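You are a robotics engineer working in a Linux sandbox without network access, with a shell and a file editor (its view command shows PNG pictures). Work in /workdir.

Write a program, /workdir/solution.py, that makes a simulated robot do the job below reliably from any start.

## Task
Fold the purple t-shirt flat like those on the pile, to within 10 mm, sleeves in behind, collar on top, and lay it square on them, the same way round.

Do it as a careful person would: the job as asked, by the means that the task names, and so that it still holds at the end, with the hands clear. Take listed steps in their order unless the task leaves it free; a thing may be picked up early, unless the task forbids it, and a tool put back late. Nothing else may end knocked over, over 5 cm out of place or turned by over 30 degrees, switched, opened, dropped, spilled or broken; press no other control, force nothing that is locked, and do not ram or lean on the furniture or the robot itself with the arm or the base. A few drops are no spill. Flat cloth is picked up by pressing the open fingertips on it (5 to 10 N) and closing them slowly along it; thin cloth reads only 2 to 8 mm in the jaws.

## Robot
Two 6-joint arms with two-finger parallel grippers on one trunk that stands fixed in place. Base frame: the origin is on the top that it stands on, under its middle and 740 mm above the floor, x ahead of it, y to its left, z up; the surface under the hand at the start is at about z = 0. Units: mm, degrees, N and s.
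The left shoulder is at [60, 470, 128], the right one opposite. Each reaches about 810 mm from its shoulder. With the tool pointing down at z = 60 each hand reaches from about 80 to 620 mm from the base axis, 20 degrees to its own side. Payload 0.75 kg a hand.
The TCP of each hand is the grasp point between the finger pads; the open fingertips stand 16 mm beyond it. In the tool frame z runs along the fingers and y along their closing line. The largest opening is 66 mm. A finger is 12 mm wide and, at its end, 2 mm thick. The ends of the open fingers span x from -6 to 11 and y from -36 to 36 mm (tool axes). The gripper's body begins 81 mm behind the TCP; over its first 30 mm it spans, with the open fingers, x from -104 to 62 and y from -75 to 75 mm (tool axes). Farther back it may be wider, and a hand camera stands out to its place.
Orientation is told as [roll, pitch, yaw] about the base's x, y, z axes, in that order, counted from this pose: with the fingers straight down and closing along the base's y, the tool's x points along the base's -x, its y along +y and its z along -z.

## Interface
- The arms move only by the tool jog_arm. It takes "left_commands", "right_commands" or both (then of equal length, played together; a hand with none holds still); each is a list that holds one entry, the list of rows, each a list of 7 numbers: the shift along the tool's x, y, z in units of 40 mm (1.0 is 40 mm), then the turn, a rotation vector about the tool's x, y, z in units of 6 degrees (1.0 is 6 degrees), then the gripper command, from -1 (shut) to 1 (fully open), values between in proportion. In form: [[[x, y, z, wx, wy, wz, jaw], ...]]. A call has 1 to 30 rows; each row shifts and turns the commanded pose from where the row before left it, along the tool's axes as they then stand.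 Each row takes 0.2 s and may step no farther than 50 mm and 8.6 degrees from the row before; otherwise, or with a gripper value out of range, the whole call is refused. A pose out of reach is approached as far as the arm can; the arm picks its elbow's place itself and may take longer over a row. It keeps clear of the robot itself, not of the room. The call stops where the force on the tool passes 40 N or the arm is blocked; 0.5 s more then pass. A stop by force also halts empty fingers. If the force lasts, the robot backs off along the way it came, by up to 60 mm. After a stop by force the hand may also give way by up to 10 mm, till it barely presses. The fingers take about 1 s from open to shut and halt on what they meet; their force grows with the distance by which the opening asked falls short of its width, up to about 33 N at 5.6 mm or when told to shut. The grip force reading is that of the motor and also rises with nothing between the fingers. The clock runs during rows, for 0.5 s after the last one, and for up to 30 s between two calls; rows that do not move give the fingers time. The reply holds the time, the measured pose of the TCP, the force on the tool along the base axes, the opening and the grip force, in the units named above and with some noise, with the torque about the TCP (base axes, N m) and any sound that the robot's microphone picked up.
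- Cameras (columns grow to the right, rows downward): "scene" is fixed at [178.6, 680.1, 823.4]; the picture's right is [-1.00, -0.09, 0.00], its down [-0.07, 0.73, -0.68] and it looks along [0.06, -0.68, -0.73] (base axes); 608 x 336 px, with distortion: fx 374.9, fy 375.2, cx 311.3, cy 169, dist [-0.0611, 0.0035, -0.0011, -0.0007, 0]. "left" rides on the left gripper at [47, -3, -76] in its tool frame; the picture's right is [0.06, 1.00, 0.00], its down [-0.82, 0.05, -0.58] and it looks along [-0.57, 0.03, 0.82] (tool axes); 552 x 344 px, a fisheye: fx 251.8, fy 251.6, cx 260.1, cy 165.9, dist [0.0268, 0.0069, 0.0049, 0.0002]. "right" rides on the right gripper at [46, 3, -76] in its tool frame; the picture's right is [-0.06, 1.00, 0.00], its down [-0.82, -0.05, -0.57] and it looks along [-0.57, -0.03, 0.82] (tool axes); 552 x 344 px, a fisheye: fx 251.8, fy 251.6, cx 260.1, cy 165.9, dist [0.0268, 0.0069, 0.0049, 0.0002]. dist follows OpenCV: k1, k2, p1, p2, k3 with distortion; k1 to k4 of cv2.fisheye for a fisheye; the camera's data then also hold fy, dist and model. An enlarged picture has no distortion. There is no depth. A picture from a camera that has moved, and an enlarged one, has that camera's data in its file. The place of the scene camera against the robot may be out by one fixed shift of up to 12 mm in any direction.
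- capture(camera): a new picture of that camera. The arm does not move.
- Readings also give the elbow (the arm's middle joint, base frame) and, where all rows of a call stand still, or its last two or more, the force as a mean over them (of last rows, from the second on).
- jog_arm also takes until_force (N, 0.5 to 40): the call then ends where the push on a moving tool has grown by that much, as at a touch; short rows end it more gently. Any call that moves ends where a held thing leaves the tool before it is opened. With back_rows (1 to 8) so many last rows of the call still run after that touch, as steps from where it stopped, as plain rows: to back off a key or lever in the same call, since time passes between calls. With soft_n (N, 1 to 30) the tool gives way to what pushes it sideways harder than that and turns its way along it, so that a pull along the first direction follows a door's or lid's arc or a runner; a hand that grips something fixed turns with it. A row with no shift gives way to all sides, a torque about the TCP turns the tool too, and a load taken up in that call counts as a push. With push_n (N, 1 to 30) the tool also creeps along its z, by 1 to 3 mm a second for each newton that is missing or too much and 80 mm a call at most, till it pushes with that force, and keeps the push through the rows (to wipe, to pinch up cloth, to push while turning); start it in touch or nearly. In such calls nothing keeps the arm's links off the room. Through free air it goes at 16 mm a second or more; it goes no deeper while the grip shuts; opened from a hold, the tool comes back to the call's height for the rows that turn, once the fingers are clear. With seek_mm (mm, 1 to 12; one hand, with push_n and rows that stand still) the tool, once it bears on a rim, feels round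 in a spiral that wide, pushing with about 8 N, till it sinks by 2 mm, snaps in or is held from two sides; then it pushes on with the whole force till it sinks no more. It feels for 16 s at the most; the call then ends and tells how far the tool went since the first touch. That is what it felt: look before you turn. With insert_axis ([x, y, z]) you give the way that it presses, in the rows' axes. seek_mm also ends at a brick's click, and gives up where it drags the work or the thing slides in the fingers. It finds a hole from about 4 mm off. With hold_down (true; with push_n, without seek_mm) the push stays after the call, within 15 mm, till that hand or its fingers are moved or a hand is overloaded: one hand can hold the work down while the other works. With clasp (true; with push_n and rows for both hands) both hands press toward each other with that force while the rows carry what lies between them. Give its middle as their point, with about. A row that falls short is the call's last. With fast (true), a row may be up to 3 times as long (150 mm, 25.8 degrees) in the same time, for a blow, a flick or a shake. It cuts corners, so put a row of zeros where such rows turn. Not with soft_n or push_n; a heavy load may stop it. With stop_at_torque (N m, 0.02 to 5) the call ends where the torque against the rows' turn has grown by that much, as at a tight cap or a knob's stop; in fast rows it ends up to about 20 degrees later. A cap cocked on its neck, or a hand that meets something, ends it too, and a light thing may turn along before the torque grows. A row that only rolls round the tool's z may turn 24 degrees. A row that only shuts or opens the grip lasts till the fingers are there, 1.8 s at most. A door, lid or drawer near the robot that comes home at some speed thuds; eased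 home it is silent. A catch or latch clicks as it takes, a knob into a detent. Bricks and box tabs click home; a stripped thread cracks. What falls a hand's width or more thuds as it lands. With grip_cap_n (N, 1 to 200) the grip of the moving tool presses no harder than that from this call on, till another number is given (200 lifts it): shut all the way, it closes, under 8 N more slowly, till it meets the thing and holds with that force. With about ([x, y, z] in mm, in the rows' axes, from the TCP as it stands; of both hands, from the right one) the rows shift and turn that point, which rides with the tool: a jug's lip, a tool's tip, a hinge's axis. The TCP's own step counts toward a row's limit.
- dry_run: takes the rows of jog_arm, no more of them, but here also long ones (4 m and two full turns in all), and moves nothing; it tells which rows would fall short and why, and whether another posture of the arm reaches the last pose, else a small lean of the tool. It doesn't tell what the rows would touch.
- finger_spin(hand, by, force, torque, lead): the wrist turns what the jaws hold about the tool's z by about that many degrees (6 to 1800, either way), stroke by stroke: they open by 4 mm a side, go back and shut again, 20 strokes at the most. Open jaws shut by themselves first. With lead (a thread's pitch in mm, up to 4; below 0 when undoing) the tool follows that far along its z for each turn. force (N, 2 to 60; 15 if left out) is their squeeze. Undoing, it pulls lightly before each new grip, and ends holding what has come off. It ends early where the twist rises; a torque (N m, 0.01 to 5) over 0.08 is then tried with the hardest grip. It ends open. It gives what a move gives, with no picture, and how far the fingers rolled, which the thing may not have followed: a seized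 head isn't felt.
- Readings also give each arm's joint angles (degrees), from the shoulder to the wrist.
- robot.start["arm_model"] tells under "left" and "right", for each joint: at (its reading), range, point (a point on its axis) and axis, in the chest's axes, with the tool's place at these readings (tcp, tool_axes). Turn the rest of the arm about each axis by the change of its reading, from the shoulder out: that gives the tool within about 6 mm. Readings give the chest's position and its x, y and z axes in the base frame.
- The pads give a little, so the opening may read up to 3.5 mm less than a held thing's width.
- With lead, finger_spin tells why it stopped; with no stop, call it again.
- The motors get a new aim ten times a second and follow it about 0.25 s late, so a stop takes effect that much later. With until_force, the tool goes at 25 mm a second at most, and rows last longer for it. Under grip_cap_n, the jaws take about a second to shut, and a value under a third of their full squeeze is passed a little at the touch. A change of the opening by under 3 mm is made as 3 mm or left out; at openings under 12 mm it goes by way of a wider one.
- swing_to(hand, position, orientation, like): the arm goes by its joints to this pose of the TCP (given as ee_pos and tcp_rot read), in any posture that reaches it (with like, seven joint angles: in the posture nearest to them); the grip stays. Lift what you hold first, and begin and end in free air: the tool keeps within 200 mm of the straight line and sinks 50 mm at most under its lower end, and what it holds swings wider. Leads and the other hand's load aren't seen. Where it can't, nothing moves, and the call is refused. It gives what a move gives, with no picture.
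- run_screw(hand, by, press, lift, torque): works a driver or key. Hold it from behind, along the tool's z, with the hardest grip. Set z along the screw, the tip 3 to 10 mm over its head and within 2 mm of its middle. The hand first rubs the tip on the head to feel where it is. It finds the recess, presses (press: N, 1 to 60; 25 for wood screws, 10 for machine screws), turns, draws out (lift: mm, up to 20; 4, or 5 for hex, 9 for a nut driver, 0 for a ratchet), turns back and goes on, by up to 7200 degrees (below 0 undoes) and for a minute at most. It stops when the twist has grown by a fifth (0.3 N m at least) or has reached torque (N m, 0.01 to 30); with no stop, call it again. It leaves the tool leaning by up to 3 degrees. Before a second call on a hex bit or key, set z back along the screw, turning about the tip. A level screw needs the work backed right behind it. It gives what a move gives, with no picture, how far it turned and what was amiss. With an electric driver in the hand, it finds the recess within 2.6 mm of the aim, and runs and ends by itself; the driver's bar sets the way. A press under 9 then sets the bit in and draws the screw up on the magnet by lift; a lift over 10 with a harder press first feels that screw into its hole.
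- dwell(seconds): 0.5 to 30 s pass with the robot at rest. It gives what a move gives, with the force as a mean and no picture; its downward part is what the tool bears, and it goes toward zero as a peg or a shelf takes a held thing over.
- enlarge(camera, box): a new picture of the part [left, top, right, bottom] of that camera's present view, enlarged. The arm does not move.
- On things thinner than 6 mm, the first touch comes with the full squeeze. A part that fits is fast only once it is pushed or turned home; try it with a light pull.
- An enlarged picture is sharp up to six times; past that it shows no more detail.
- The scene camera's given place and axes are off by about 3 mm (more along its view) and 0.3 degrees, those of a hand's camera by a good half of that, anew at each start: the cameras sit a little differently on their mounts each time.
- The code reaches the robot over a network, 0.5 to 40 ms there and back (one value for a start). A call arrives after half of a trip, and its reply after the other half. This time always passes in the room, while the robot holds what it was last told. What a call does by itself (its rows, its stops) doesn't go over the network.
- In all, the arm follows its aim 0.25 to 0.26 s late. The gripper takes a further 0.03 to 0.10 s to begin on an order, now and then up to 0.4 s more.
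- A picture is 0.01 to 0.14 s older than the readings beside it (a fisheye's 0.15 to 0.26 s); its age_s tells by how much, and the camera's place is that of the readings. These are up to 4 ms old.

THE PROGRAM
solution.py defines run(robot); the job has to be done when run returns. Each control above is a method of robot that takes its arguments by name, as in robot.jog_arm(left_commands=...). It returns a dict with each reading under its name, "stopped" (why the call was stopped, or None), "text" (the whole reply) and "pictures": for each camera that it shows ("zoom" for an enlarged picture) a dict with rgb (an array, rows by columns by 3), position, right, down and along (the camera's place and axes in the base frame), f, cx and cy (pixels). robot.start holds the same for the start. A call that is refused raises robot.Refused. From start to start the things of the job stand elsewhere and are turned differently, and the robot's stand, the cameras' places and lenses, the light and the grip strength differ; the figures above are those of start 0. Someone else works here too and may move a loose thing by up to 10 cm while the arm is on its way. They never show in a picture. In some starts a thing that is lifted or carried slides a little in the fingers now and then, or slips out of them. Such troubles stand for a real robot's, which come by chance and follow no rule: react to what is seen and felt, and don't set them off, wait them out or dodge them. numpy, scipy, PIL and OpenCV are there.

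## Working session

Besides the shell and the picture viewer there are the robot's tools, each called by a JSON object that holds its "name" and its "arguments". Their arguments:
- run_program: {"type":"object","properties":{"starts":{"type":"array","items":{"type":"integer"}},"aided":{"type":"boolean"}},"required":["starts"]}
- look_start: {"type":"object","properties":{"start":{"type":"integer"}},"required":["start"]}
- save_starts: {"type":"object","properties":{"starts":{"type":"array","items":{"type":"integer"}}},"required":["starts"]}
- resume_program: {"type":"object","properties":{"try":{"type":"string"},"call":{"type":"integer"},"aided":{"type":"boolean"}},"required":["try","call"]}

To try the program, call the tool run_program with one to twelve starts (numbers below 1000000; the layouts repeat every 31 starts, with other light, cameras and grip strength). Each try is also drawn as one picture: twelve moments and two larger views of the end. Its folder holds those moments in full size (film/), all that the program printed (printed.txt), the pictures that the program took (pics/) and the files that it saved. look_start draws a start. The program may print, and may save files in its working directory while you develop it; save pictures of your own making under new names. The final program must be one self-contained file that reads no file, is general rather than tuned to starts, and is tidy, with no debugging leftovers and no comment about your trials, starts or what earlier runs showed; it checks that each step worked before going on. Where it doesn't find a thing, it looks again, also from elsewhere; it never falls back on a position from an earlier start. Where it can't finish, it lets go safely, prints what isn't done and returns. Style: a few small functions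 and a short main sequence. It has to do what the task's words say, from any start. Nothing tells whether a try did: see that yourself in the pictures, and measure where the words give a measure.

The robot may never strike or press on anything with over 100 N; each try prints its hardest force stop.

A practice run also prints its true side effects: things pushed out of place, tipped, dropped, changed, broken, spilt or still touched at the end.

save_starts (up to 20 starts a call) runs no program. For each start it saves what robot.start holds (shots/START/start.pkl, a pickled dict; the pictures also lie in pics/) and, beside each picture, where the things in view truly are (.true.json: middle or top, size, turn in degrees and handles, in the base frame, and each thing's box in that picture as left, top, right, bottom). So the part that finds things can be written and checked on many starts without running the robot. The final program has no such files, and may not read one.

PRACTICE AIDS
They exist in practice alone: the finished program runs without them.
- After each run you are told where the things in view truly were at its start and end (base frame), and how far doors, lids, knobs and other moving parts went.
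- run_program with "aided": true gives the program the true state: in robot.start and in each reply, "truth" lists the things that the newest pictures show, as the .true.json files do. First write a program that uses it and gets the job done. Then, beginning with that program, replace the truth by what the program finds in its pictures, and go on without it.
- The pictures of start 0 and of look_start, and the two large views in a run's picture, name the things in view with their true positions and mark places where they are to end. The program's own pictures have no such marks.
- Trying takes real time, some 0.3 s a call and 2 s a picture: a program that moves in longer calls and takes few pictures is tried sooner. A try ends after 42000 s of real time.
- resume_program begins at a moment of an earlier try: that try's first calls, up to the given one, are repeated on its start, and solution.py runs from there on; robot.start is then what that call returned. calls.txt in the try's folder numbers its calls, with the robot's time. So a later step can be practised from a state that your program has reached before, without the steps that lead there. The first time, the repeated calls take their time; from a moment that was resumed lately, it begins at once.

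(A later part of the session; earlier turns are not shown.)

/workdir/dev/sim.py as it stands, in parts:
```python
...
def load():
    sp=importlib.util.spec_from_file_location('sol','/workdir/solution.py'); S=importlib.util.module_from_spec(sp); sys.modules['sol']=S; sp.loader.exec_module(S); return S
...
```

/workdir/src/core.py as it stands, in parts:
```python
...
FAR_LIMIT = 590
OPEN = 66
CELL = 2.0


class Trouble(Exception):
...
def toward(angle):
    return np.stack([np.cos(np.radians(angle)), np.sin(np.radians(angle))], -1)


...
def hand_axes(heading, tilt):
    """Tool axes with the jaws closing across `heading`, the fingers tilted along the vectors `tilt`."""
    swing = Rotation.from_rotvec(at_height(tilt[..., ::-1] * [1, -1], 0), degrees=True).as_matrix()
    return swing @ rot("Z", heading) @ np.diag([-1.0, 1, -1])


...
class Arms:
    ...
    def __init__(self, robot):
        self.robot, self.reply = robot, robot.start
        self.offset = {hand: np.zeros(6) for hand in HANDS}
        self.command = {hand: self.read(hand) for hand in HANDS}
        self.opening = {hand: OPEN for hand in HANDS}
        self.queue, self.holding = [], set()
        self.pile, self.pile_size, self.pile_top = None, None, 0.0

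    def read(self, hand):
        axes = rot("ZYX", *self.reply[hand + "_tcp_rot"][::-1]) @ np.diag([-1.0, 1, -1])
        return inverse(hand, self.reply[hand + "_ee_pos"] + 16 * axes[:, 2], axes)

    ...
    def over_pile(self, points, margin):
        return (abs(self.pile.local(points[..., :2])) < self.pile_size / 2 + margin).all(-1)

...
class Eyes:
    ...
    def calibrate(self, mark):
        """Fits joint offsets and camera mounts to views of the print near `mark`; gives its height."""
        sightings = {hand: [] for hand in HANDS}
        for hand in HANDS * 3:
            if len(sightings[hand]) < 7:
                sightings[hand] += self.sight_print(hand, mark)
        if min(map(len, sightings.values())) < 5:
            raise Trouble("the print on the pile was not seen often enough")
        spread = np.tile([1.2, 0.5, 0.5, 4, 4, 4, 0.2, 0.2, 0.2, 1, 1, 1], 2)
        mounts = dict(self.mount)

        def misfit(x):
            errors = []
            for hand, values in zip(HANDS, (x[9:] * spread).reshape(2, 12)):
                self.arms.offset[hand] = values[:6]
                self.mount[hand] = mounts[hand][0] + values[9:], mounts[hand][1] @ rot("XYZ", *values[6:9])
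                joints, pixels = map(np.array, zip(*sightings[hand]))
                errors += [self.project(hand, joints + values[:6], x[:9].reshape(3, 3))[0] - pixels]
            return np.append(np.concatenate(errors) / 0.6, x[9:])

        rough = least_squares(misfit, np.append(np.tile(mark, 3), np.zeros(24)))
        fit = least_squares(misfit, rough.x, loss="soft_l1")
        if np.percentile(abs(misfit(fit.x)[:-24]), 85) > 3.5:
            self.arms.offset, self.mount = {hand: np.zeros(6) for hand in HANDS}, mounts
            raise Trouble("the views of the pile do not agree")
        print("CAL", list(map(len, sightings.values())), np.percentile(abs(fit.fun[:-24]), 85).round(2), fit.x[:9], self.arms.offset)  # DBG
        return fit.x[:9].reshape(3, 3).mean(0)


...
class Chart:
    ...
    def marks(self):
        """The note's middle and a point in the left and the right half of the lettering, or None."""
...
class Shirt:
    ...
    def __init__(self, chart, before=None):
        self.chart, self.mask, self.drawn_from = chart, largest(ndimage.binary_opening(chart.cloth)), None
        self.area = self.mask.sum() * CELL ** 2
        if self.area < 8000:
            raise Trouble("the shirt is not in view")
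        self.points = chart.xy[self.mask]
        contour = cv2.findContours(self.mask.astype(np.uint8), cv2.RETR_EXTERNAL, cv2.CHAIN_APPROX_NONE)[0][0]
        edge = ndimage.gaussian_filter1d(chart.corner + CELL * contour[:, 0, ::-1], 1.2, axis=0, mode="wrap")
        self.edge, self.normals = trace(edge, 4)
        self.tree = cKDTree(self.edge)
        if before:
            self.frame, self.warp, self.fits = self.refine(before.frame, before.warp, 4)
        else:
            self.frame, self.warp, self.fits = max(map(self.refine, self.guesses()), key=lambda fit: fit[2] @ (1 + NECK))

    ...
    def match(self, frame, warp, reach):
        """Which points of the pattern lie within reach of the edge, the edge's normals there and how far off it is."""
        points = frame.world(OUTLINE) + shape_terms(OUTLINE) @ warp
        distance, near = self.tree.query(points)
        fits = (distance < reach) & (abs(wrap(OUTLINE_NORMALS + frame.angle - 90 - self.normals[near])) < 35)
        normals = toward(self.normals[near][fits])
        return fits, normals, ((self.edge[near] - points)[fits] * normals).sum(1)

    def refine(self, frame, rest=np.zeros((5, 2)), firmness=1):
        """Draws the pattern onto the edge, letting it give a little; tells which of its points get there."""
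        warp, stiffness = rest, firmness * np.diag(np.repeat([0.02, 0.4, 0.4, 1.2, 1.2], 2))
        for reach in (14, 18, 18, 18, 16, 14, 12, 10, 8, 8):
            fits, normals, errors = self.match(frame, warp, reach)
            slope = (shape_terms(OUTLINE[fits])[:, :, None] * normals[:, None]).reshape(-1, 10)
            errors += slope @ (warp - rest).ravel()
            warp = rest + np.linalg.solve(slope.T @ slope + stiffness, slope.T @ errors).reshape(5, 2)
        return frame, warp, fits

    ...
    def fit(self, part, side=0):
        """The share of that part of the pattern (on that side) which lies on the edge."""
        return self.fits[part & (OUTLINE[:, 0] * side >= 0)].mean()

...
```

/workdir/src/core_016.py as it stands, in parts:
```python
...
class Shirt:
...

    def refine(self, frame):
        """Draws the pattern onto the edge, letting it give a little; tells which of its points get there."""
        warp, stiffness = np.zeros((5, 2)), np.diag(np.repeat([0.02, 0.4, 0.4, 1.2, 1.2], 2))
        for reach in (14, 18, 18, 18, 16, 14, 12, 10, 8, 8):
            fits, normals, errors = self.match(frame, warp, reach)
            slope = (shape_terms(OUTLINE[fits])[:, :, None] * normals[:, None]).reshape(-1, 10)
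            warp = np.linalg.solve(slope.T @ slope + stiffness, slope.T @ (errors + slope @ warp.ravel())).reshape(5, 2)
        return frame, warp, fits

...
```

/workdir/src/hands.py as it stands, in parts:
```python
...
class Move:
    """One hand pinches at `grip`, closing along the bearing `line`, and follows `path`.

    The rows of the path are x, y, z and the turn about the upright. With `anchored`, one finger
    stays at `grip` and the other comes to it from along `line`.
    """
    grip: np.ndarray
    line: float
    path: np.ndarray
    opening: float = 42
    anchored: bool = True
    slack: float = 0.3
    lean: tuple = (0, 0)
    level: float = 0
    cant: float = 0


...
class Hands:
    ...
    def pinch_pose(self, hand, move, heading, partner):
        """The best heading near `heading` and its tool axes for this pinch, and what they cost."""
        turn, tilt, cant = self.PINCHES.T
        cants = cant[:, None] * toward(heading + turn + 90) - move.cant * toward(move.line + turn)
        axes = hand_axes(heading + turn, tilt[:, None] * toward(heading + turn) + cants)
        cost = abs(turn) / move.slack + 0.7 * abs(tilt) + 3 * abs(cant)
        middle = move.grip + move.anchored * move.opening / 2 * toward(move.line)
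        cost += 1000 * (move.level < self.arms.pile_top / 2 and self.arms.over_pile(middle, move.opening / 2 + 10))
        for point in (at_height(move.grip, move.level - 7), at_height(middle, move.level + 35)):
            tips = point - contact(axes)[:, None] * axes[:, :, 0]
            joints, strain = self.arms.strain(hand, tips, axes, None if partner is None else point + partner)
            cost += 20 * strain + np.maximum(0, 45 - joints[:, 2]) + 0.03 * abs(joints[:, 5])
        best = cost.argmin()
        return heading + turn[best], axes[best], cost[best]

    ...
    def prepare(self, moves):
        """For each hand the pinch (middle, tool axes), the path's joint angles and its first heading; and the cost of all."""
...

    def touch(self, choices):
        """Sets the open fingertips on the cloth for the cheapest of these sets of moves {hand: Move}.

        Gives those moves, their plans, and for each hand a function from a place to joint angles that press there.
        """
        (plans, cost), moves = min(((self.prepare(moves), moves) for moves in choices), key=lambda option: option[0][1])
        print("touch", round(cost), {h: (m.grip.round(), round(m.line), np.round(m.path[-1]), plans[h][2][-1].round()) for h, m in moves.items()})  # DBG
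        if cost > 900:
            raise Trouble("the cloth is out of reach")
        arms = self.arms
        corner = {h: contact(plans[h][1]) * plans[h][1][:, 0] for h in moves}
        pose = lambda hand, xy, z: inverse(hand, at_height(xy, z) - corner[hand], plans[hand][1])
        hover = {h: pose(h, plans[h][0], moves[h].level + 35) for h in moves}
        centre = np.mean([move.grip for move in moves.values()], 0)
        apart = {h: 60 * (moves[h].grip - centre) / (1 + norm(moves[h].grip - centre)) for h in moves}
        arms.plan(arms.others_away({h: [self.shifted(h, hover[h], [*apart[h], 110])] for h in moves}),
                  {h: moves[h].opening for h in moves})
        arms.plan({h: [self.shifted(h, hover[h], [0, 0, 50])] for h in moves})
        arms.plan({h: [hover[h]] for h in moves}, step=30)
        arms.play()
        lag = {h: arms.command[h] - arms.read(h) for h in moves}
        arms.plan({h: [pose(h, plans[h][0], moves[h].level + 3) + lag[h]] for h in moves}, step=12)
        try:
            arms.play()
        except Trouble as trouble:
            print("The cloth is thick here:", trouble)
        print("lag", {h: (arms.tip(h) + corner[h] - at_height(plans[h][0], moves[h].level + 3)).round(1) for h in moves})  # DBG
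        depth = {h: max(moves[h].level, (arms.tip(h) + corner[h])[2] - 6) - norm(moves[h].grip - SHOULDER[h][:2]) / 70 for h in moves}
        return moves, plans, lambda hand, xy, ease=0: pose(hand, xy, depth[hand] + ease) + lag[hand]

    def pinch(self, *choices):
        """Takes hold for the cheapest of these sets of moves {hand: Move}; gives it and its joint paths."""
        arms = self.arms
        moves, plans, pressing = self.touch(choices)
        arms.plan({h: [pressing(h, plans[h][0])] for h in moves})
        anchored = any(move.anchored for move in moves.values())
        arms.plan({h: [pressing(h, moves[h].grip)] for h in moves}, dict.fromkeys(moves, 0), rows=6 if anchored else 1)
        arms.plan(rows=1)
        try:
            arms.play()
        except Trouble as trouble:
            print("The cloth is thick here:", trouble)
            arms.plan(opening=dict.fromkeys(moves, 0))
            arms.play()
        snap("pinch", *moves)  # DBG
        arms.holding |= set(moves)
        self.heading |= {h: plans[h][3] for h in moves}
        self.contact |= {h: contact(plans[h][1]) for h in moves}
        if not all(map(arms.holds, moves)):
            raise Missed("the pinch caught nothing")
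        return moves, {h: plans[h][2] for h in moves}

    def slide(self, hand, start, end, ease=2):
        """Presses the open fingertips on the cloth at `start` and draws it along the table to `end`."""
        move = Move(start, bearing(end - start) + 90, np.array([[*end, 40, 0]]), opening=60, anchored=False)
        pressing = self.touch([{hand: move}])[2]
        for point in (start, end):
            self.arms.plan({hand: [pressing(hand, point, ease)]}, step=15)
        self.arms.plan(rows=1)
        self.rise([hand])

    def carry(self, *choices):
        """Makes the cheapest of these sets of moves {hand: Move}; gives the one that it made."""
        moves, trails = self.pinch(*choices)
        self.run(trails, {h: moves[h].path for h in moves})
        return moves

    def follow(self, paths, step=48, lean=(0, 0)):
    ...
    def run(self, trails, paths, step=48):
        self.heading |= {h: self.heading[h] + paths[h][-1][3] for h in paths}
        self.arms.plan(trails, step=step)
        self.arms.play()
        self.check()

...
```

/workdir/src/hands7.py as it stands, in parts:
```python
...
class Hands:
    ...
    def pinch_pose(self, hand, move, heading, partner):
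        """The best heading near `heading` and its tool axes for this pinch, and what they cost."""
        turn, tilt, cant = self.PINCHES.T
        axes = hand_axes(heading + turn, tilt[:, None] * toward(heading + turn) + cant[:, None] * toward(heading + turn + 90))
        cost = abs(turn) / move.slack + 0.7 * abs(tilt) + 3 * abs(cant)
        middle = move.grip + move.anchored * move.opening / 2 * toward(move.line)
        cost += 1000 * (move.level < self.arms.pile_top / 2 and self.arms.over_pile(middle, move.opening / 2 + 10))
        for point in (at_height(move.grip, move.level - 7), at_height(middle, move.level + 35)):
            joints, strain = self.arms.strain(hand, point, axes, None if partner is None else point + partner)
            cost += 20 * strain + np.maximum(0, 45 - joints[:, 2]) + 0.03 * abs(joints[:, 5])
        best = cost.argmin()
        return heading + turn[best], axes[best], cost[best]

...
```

```bash
cd /workdir/dev; python3 - <<'E'
import cv2,json,numpy as np,glob
ims=[]
for s in (5,22,29,0):
    im=cv2.imread(f'/workdir/shots/{s}/pics/000_scene.png'); ims.append(cv2.resize(im,None,fx=1.5,fy=1.5,interpolation=cv2.INTER_CUBIC))
    seen={}
    for f in glob.glob(f'/workdir/shots/{s}/pics/*.true.json'):
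        J=json.load(open(f)); J=J if isinstance(J,list) else J.get('things',J)
        for t in J: seen[t['name']+str(t.get('centre'))]=t
    c=json.load(open(f'/workdir/shots/{s}/pics/000_scene.json'))
    print(s,'scene',np.round(c['position']),np.round(c['along'],2))
    for t in seen.values(): print('   ',t['name'],t.get('centre'),t.get('size'),t.get('yaw'))
cv2.imwrite('/tmp/a.png',np.vstack([np.hstack(ims[:2]),np.hstack(ims[2:])]))
E
cat sim.py | head -120
```

```text
5 scene [919. 137. 719.] [-0.85 -0.08 -0.52]
    purple choir t-shirt [136.0, -62.0, 30.0] None None
    folded purple t-shirt [136.0, 196.0, 52.0] [189.0, 229.0, 21.0] 102.0
    folded purple t-shirt [136.0, 192.0, 31.0] [189.0, 229.0, 21.0] 104.0
22 scene [248. 688. 871.] [-0.08 -0.63 -0.77]
    purple choir t-shirt [130.0, -124.0, 30.0] None None
29 scene [-169.  420.  645.] [ 0.36 -0.73 -0.58]
    purple choir t-shirt [136.0, -20.0, 30.0] None None
    folded purple t-shirt [94.0, 261.0, 52.0] [189.0, 229.0, 21.0] 114.0
    folded purple t-shirt [95.0, 266.0, 31.0] [189.0, 229.0, 21.0] 115.0
    folded purple t-shirt [87.0, 267.0, 10.0] [189.0, 229.0, 21.0] 113.0
0 scene [179. 680. 823.] [ 0.06 -0.68 -0.73]
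    purple choir t-shirt [145.0, 159.0, 30.0] None None
    music book [557.0, -403.0, 24.0] [228.0, 302.0, 16.0] -1.0
    music book [558.0, -403.0, 8.0] [228.0, 302.0, 16.0] -1.0
    stock box [630.0, 500.0, 28.0] [130.0, 85.0, 55.0] -95.0
    folded purple t-shirt [180.0, -184.0, 52.0] [189.0, 229.0, 21.0] -77.0
    folded purple t-shirt [180.0, -181.0, 31.0] [189.0, 229.0, 21.0] -76.0
    folded purple t-shirt [187.0, -183.0, 10.0] [189.0, 229.0, 21.0] -78.0
    pencil [645.0, 680.0, 3.0] [170.0, 8.0, 7.0] -60.0
"""kinematic stand-in with a flat painted table: python sim.py START"""
import sys,os,pickle,json,importlib.util,numpy as np,cv2
sys.path.insert(0,'/workdir/dev'); import lib
from lib import A,Ro,R0,SH
S_clip=lambda s,a,b:s.S.Frame(A([505.,110]),161).world(np.c_[s.S.PATTERN[:,0].clip(-92,92),s.S.PATTERN[:,1].clip(a,b)])
class Sim:
    class Refused(Exception): pass
    def __init__(s,n,S):
        s.S=S; s.start=pickle.load(open(f'/workdir/shots/{n}/start.pkl','rb')); s.start['truth']=json.load(open(f'/workdir/shots/{n}/pics/000_scene.true.json'))['things']
        s.r=dict(s.start); s.P={h:list(lib.pose(s.r,h)) for h in SH}; s.rng=np.random.default_rng(n)
        s.d={h:np.r_[0,0,0,s.rng.uniform(-4,4,3)] for h in SH}; s.log=[]
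        s.mount={h:(s.P[h][1].T@(c['position']-s.P[h][0]),s.P[h][1].T@np.c_[c['right'],c['down'],c['along']]) for h,c in s.start['pictures'].items() if h in SH}
        t=max([t for t in s.start['truth'] if 'folded' in t['name']],key=lambda t:t['centre'][2]); s.pile=S.Frame(A(t['centre'][:2]),t['yaw']+90)
        s.shapes=[A([t for t in s.start['truth'] if 'choir' in t['name']][0]['corners'])[:,:2]]
        F=S.Frame; P=S.PATTERN; box=lambda a,b,c,d:A([[a,c],[b,c],[b,d],[a,d]],float); f=F(A([505.,110]),161); g=F(A([190.,230]),-21)
        rope=[A([[345,520],[290,200],[340,90],[400,250]],float)]; tri=[F(A([627.,236]),207).world(np.c_[P[:,0],P[:,1].clip(200,500)])]
        clip=lambda a,b,c=0:[f.world(np.c_[P[:,0].clip(a,b),P[:,1].clip(c,500)])]
        s.script=[rope,tri,clip(-300,300)]; s.clip=clip; s.tail=True
        s.tri=F(A([520.,60]),140)
        if os.environ.get('FLAT'): s.shapes=clip(-300,300); s.script=[]; s.d={h:np.zeros(6) for h in SH}
    def jog_arm(s,**k):
        r=dict(s.r); r['text']=''; s.log.append(k)
        for h in SH:
            for row in k.get(h+'_commands',[[]])[0]:
                assert np.linalg.norm(row[:3])*40<=50 and np.linalg.norm(row[3:6])*6<=8.6 and abs(row[6])<=1,row
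                p,R=s.P[h]; s.P[h]=[p+R@row[:3]*40,R@Ro.from_rotvec(A(row[3:6])*6,degrees=True).as_matrix()]
                if not lib.ok(h,*s.P[h],0): s.bad=getattr(s,'bad',0)+1; (s.bad<4) and print('   sim: unreachable',h,s.P[h][0].round(),lib.ik(h,*s.P[h]))
                r[h+'_finger_gap']=max(3,33*(row[6]+1))
            r[h+'_ee_pos']=s.P[h][0].round(1).tolist(); r[h+'_tcp_rot']=Ro.from_matrix(s.P[h][1]@R0).as_euler('xyz',degrees=True).round(1).tolist()
        if any(s.r[h+'_finger_gap']<4<r[h+'_finger_gap'] for h in SH) and s.script: s.shapes=s.script.pop(0)
        elif not s.script and any(s.r[h+'_finger_gap']<4<r[h+'_finger_gap'] for h in SH):
            import traceback; fr=sys._getframe(); L={}
            while fr: L[fr.f_code.co_name]=fr.f_locals; fr=fr.f_back
            if 'fold_corner' in L: s.shapes=s.clip(-92,300) if L['fold_corner']['side']<0 else s.clip(-92,92)
            if 'fold_side' in L: s.shapes=s.clip(-92,300)
            if 'fold_half' in L: s.shapes=s.clip(-92,92,205)
            if 'fold_down' in L: s.shapes=[A(s.clip(-92,92)[0]*0+S_clip(s,0,222))]
            if 'transfer' in L or 'carry_over' in L: s.shapes=[]
            if 'take_back' in L: raise TimeoutError('done')
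        r['time']+=0.5+0.2*max(len(k.get(h+'_commands',[[]])[0]) for h in SH); s.r=r; return r
    def enlarge(s,**k): return {}
    def capture(s,camera):
        if camera=='scene': return {}
        h=camera; p,R=s.P[h]; t,R=s.S.forward(h,s.S.inverse(h,p+16*R[:,2],R)+s.d[h]); p=t-16*R[:,2]
        c=dict(s.start['pictures'][h]); c['position']=p+R@s.mount[h][0]; c['right'],c['down'],c['along']=(R@s.mount[h][1]).T
        im=np.full((344*2,552*2,3),(200,190,170),np.uint8)
        def poly(P,z,col):
            P=np.concatenate([np.linspace(a,b,12) for a,b in zip(P,np.roll(P,-1,0))]); u=lib.project(c,np.c_[P,np.full(len(P),z)])
            cv2.fillPoly(im,[((u*2+.5)*16).astype(np.int32)],col,cv2.LINE_AA,4)
        box=lambda a,b,v=0:s.pile.world(A([[-a,v-b],[a,v-b],[a,v+b],[-a,v+b]]))
        for P in s.shapes: poly(P,3,(90,60,130))
        poly(box(94,114),62,(90,60,130)); poly(box(20,22,-19),62,(220,170,60)); poly(box(67,5,-74),62,(210,200,210))
        c['rgb']=cv2.resize(im,(552,344),interpolation=cv2.INTER_AREA); return {'pictures':{h:c}}
def load():
    sp=importlib.util.spec_from_file_location('sol','/workdir/solution.py'); S=importlib.util.module_from_spec(sp); sys.modules['sol']=S; sp.loader.exec_module(S); return S
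if __name__=='__main__':
    n=int(sys.argv[1]); os.system(f'rm -rf /tmp/m_start{n}'); os.makedirs(f'/tmp/m_start{n}'); os.chdir(f'/tmp/m_start{n}')
    S=load(); m=Sim(n,S); S.run(m); print(m.d)
```

View /tmp/a.png

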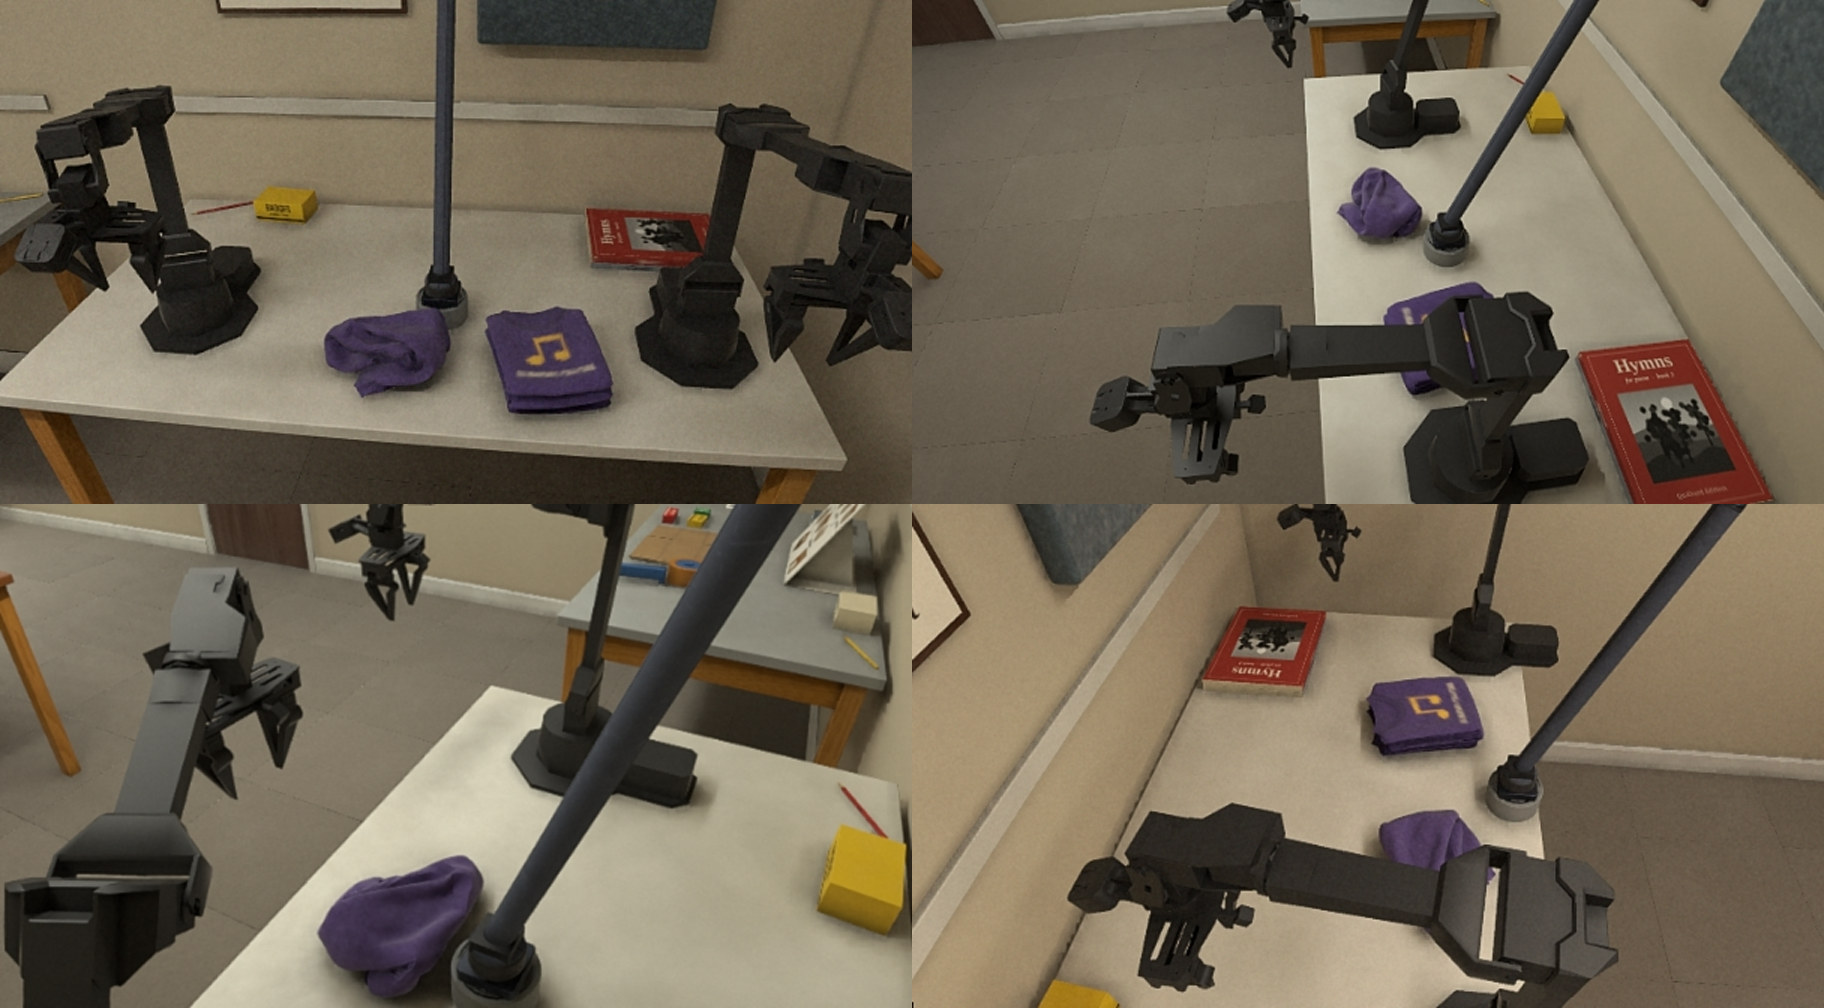

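```bash
cd /workdir/src; cp core.py core9.py; cp hands.py hands9.py; python3 - <<'E'
import re
c=open('core.py').read()
c=c.replace('''OPEN = 66
CELL = 2.0
''','''OPEN = 66
CELL = 2.0
FOLDED = np.array([189.0, 229])
''')
c=c.replace('self.pile, self.pile_size, self.pile_top = None, None, 0.0','self.pile, self.pile_top = None, 0.0').replace('self.pile_size / 2 + margin','FOLDED / 2 + margin')
c=c.replace('"""Fits joint offsets and camera mounts to views of the print near `mark`; gives its height."""','"""Fits joint offsets and camera mounts to views of the print near `mark`; gives its three marks."""')
c=c.replace('return fit.x[:9].reshape(3, 3).mean(0)','return fit.x[:9].reshape(3, 3)')
c=c.replace('''        if before:
            self.frame, self.warp, self.fits = self.refine(before.frame, before.warp, 4)
''','''        if before:
            self.frame, self.warp = before.frame, before.warp
            self.fits = self.match(self.frame, self.warp, 14)[0]
''')
c=c.replace('''    def refine(self, frame, rest=np.zeros((5, 2)), firmness=1):''','''    def refine(self, frame):''')
c=c.replace('''        warp, stiffness = rest, firmness * np.diag''','''        warp, stiffness = np.zeros((5, 2)), np.diag''')
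c=c.replace('''            errors += slope @ (warp - rest).ravel()
            warp = rest + np.linalg.solve''','''            errors += slope @ warp.ravel()
            warp = np.linalg.solve''')
open('core.py','w').write(c)
h=open('hands.py').read()
h=h.replace('''    cant: float = 0
''','').replace('''        cants = cant[:, None] * toward(heading + turn + 90) - move.cant * toward(move.line + turn)
        axes = hand_axes(heading + turn, tilt[:, None] * toward(heading + turn) + cants)''','''        axes = hand_axes(heading + turn, tilt[:, None] * toward(heading + turn) + cant[:, None] * toward(heading + turn + 90))''')
h=h.replace('''    def carry(self, *choices):
        """Makes the cheapest of these sets of moves {hand: Move}; gives the one that it made."""
        moves, trails = self.pinch(*choices)
        self.run(trails, {h: moves[h].path for h in moves})
        return moves
''','''    def carry(self, moves, step=48):
        self.run(self.pinch(moves), {h: moves[h].path for h in moves}, step)
''')
h=h.replace('''    def pinch(self, *choices):
        """Takes hold for the cheapest of these sets of moves {hand: Move}; gives it and its joint paths."""
        arms = self.arms
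        moves, plans, pressing = self.touch(choices)''','''    def pinch(self, moves):
        """Takes hold for these moves {hand: Move}; gives their joint paths."""
        arms = self.arms
        plans, pressing = self.touch(moves)''').replace("return moves, {h: plans[h][2] for h in moves}","return {h: plans[h][2] for h in moves}")
h=h.replace('''    def touch(self, choices):
        """Sets the open fingertips on the cloth for the cheapest of these sets of moves {hand: Move}.

        Gives those moves, their plans, and for each hand a function from a place to joint angles that press there.
        """
        (plans, cost), moves = min(((self.prepare(moves), moves) for moves in choices), key=lambda option: option[0][1])''','''    def touch(self, moves):
        """Sets the open fingertips on the cloth for these moves {hand: Move}.

        Gives their plans, and a function from a hand and a place to joint angles that press there.
        """
        plans, cost = self.prepare(moves)''').replace("return moves, plans, lambda hand","return plans, lambda hand").replace("pressing = self.touch([{hand: move}])[2]","pressing = self.touch({hand: move})[1]")
open('hands.py','w').write(h)
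E
diff hands9.py hands.py | grep -c '^[<>]'; cat ../dev/shl.py | head -40
```

```text
31
import sys,glob,pickle,numpy as np,sim,os
S=sim.load(); out=[]
for run in sys.argv[1:]:
  for f in sorted(glob.glob(f'/workdir/runs/{run}_start*/c*_corners.pkl')):
    c=pickle.load(open(f,'rb')); t=c['truth']
    if not t or c.get('cell',2)!=2: continue
    sh=S.Shirt(S.Chart(c['corner'],c['rgb'],c['seen'])); P=np.array(t['own_corners'])[:,:2]
    dn=S.norm(sh.place([0,425])-t['neck'][:2]); cu=sh.place([[-235,315],[235,315]])
    a,b=S.norm(cu-P[2:]),S.norm(cu-P[:1:-1]); d=a if a.sum()<b.sum() else b
    dist=sh.tree.query(sh.place([[-140,387],[140,387]]))[0]
    out.append((sh.fits.mean(),f"{f[14:17]}/{f.split('start')[1].split('/')[0]:>2}/{os.path.basename(f)[1:3]} all {sh.fits.mean():.2f} neck {sh.fit(S.NECK):.2f} sh {sh.fit(S.SHOULDERS,-1):.2f} {sh.fit(S.SHOULDERS,1):.2f} area {sh.area/1000:.0f} up {int(sh.face_up())} rule {int(S.Job.shows_shoulders(None,sh))} gap {dist.round()} | neck err {dn:.0f} cuffs {d.round()} {'down' if a.sum()<b.sum() else 'UP'}"))
for o in sorted(out): print(o[1])
```

```bash
cd /workdir/src; diff core9.py core.py | grep '^>' ; diff hands9.py hands.py | grep '^>'; ls job10.py 2>&1
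```

```text
> FOLDED = np.array([189.0, 229])
>         self.pile, self.pile_top = None, 0.0
>         return (abs(self.pile.local(points[..., :2])) < FOLDED / 2 + margin).all(-1)
>         """Fits joint offsets and camera mounts to views of the print near `mark`; gives its three marks."""
>         return fit.x[:9].reshape(3, 3)
>             self.frame, self.warp = before.frame, before.warp
>             self.fits = self.match(self.frame, self.warp, 14)[0]
>     def refine(self, frame):
>         warp, stiffness = np.zeros((5, 2)), np.diag(np.repeat([0.02, 0.4, 0.4, 1.2, 1.2], 2))
>             errors += slope @ warp.ravel()
>             warp = np.linalg.solve(slope.T @ slope + stiffness, slope.T @ errors).reshape(5, 2)
>         axes = hand_axes(heading + turn, tilt[:, None] * toward(heading + turn) + cant[:, None] * toward(heading + turn + 90))
>     def touch(self, moves):
>         """Sets the open fingertips on the cloth for these moves {hand: Move}.
>         Gives their plans, and a function from a hand and a place to joint angles that press there.
>         plans, cost = self.prepare(moves)
>         return plans, lambda hand, xy, ease=0: pose(hand, xy, depth[hand] + ease) + lag[hand]
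>     def pinch(self, moves):
>         """Takes hold for these moves {hand: Move}; gives their joint paths."""
>         plans, pressing = self.touch(moves)
>         return {h: plans[h][2] for h in moves}
>         pressing = self.touch({hand: move})[1]
>     def carry(self, moves, step=48):
>         self.run(self.pinch(moves), {h: moves[h].path for h in moves}, step)
ls: cannot access 'job10.py': No such file or directory
```

```bash
cd /workdir/dev; timeout 500 python3 shl.py 016 017 018 2>&1 | awk '{ if ($5+0>=0.45 && $19+0<1000) print }' | grep "rule 0" | cut -c1-150
```

```text
016/20/05 all 0.21 neck 0.73 sh 0.00 1.00 area 61 up 0 rule 0 gap [29.  2.] | neck err 190 cuffs [142. 237.] down
018/12/29 all 0.22 neck 0.63 sh 0.00 1.00 area 38 up 0 rule 0 gap [19.  6.] | neck err 195 cuffs [294.  56.] UP
018/11/30 all 0.23 neck 0.73 sh 1.00 0.00 area 46 up 0 rule 0 gap [ 4. 69.] | neck err 36 cuffs [178. 277.] UP
016/26/11 all 0.27 neck 0.97 sh 0.92 0.83 area 41 up 0 rule 0 gap [4. 9.] | neck err 159 cuffs [153. 180.] down
017/26/09 all 0.27 neck 1.00 sh 1.00 1.00 area 57 up 0 rule 0 gap [2. 3.] | neck err 4 cuffs [105.  15.] down
018/24/25 all 0.27 neck 0.70 sh 0.00 1.00 area 64 up 0 rule 0 gap [54.  2.] | neck err 288 cuffs [236. 268.] UP
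017/24/18 all 0.27 neck 0.53 sh 0.00 1.00 area 64 up 0 rule 0 gap [21.  1.] | neck err 135 cuffs [171. 146.] UP
016/20/09 all 0.28 neck 1.00 sh 1.00 0.42 area 59 up 0 rule 0 gap [ 2. 20.] | neck err 160 cuffs [216. 230.] down
017/26/05 all 0.29 neck 0.67 sh 0.33 1.00 area 58 up 0 rule 0 gap [7. 6.] | neck err 325 cuffs [222. 353.] down
016/26/08 all 0.32 neck 0.67 sh 0.50 0.92 area 35 up 0 rule 0 gap [2. 8.] | neck err 102 cuffs [35. 45.] down
018/27/08 all 0.32 neck 0.80 sh 1.00 0.33 area 53 up 0 rule 0 gap [ 1. 41.] | neck err 51 cuffs [ 26. 186.] UP
017/27/09 all 0.33 neck 0.80 sh 1.00 1.00 area 52 up 1 rule 0 gap [3. 1.] | neck err 10 cuffs [20. 39.] UP
016/27/12 all 0.34 neck 0.80 sh 0.00 1.00 area 65 up 0 rule 0 gap [19.  1.] | neck err 15 cuffs [127.  11.] down
018/11/24 all 0.34 neck 0.77 sh 0.92 1.00 area 55 up 0 rule 0 gap [8. 2.] | neck err 96 cuffs [227.  63.] UP
017/27/11 all 0.35 neck 0.67 sh 0.75 0.08 area 61 up 0 rule 0 gap [17. 52.] | neck err 173 cuffs [272. 160.] down
018/12/22 all 0.41 neck 0.90 sh 1.00 0.00 area 72 up 0 rule 0 gap [2. 3.] | neck err 12 cuffs [  2. 162.] down
```

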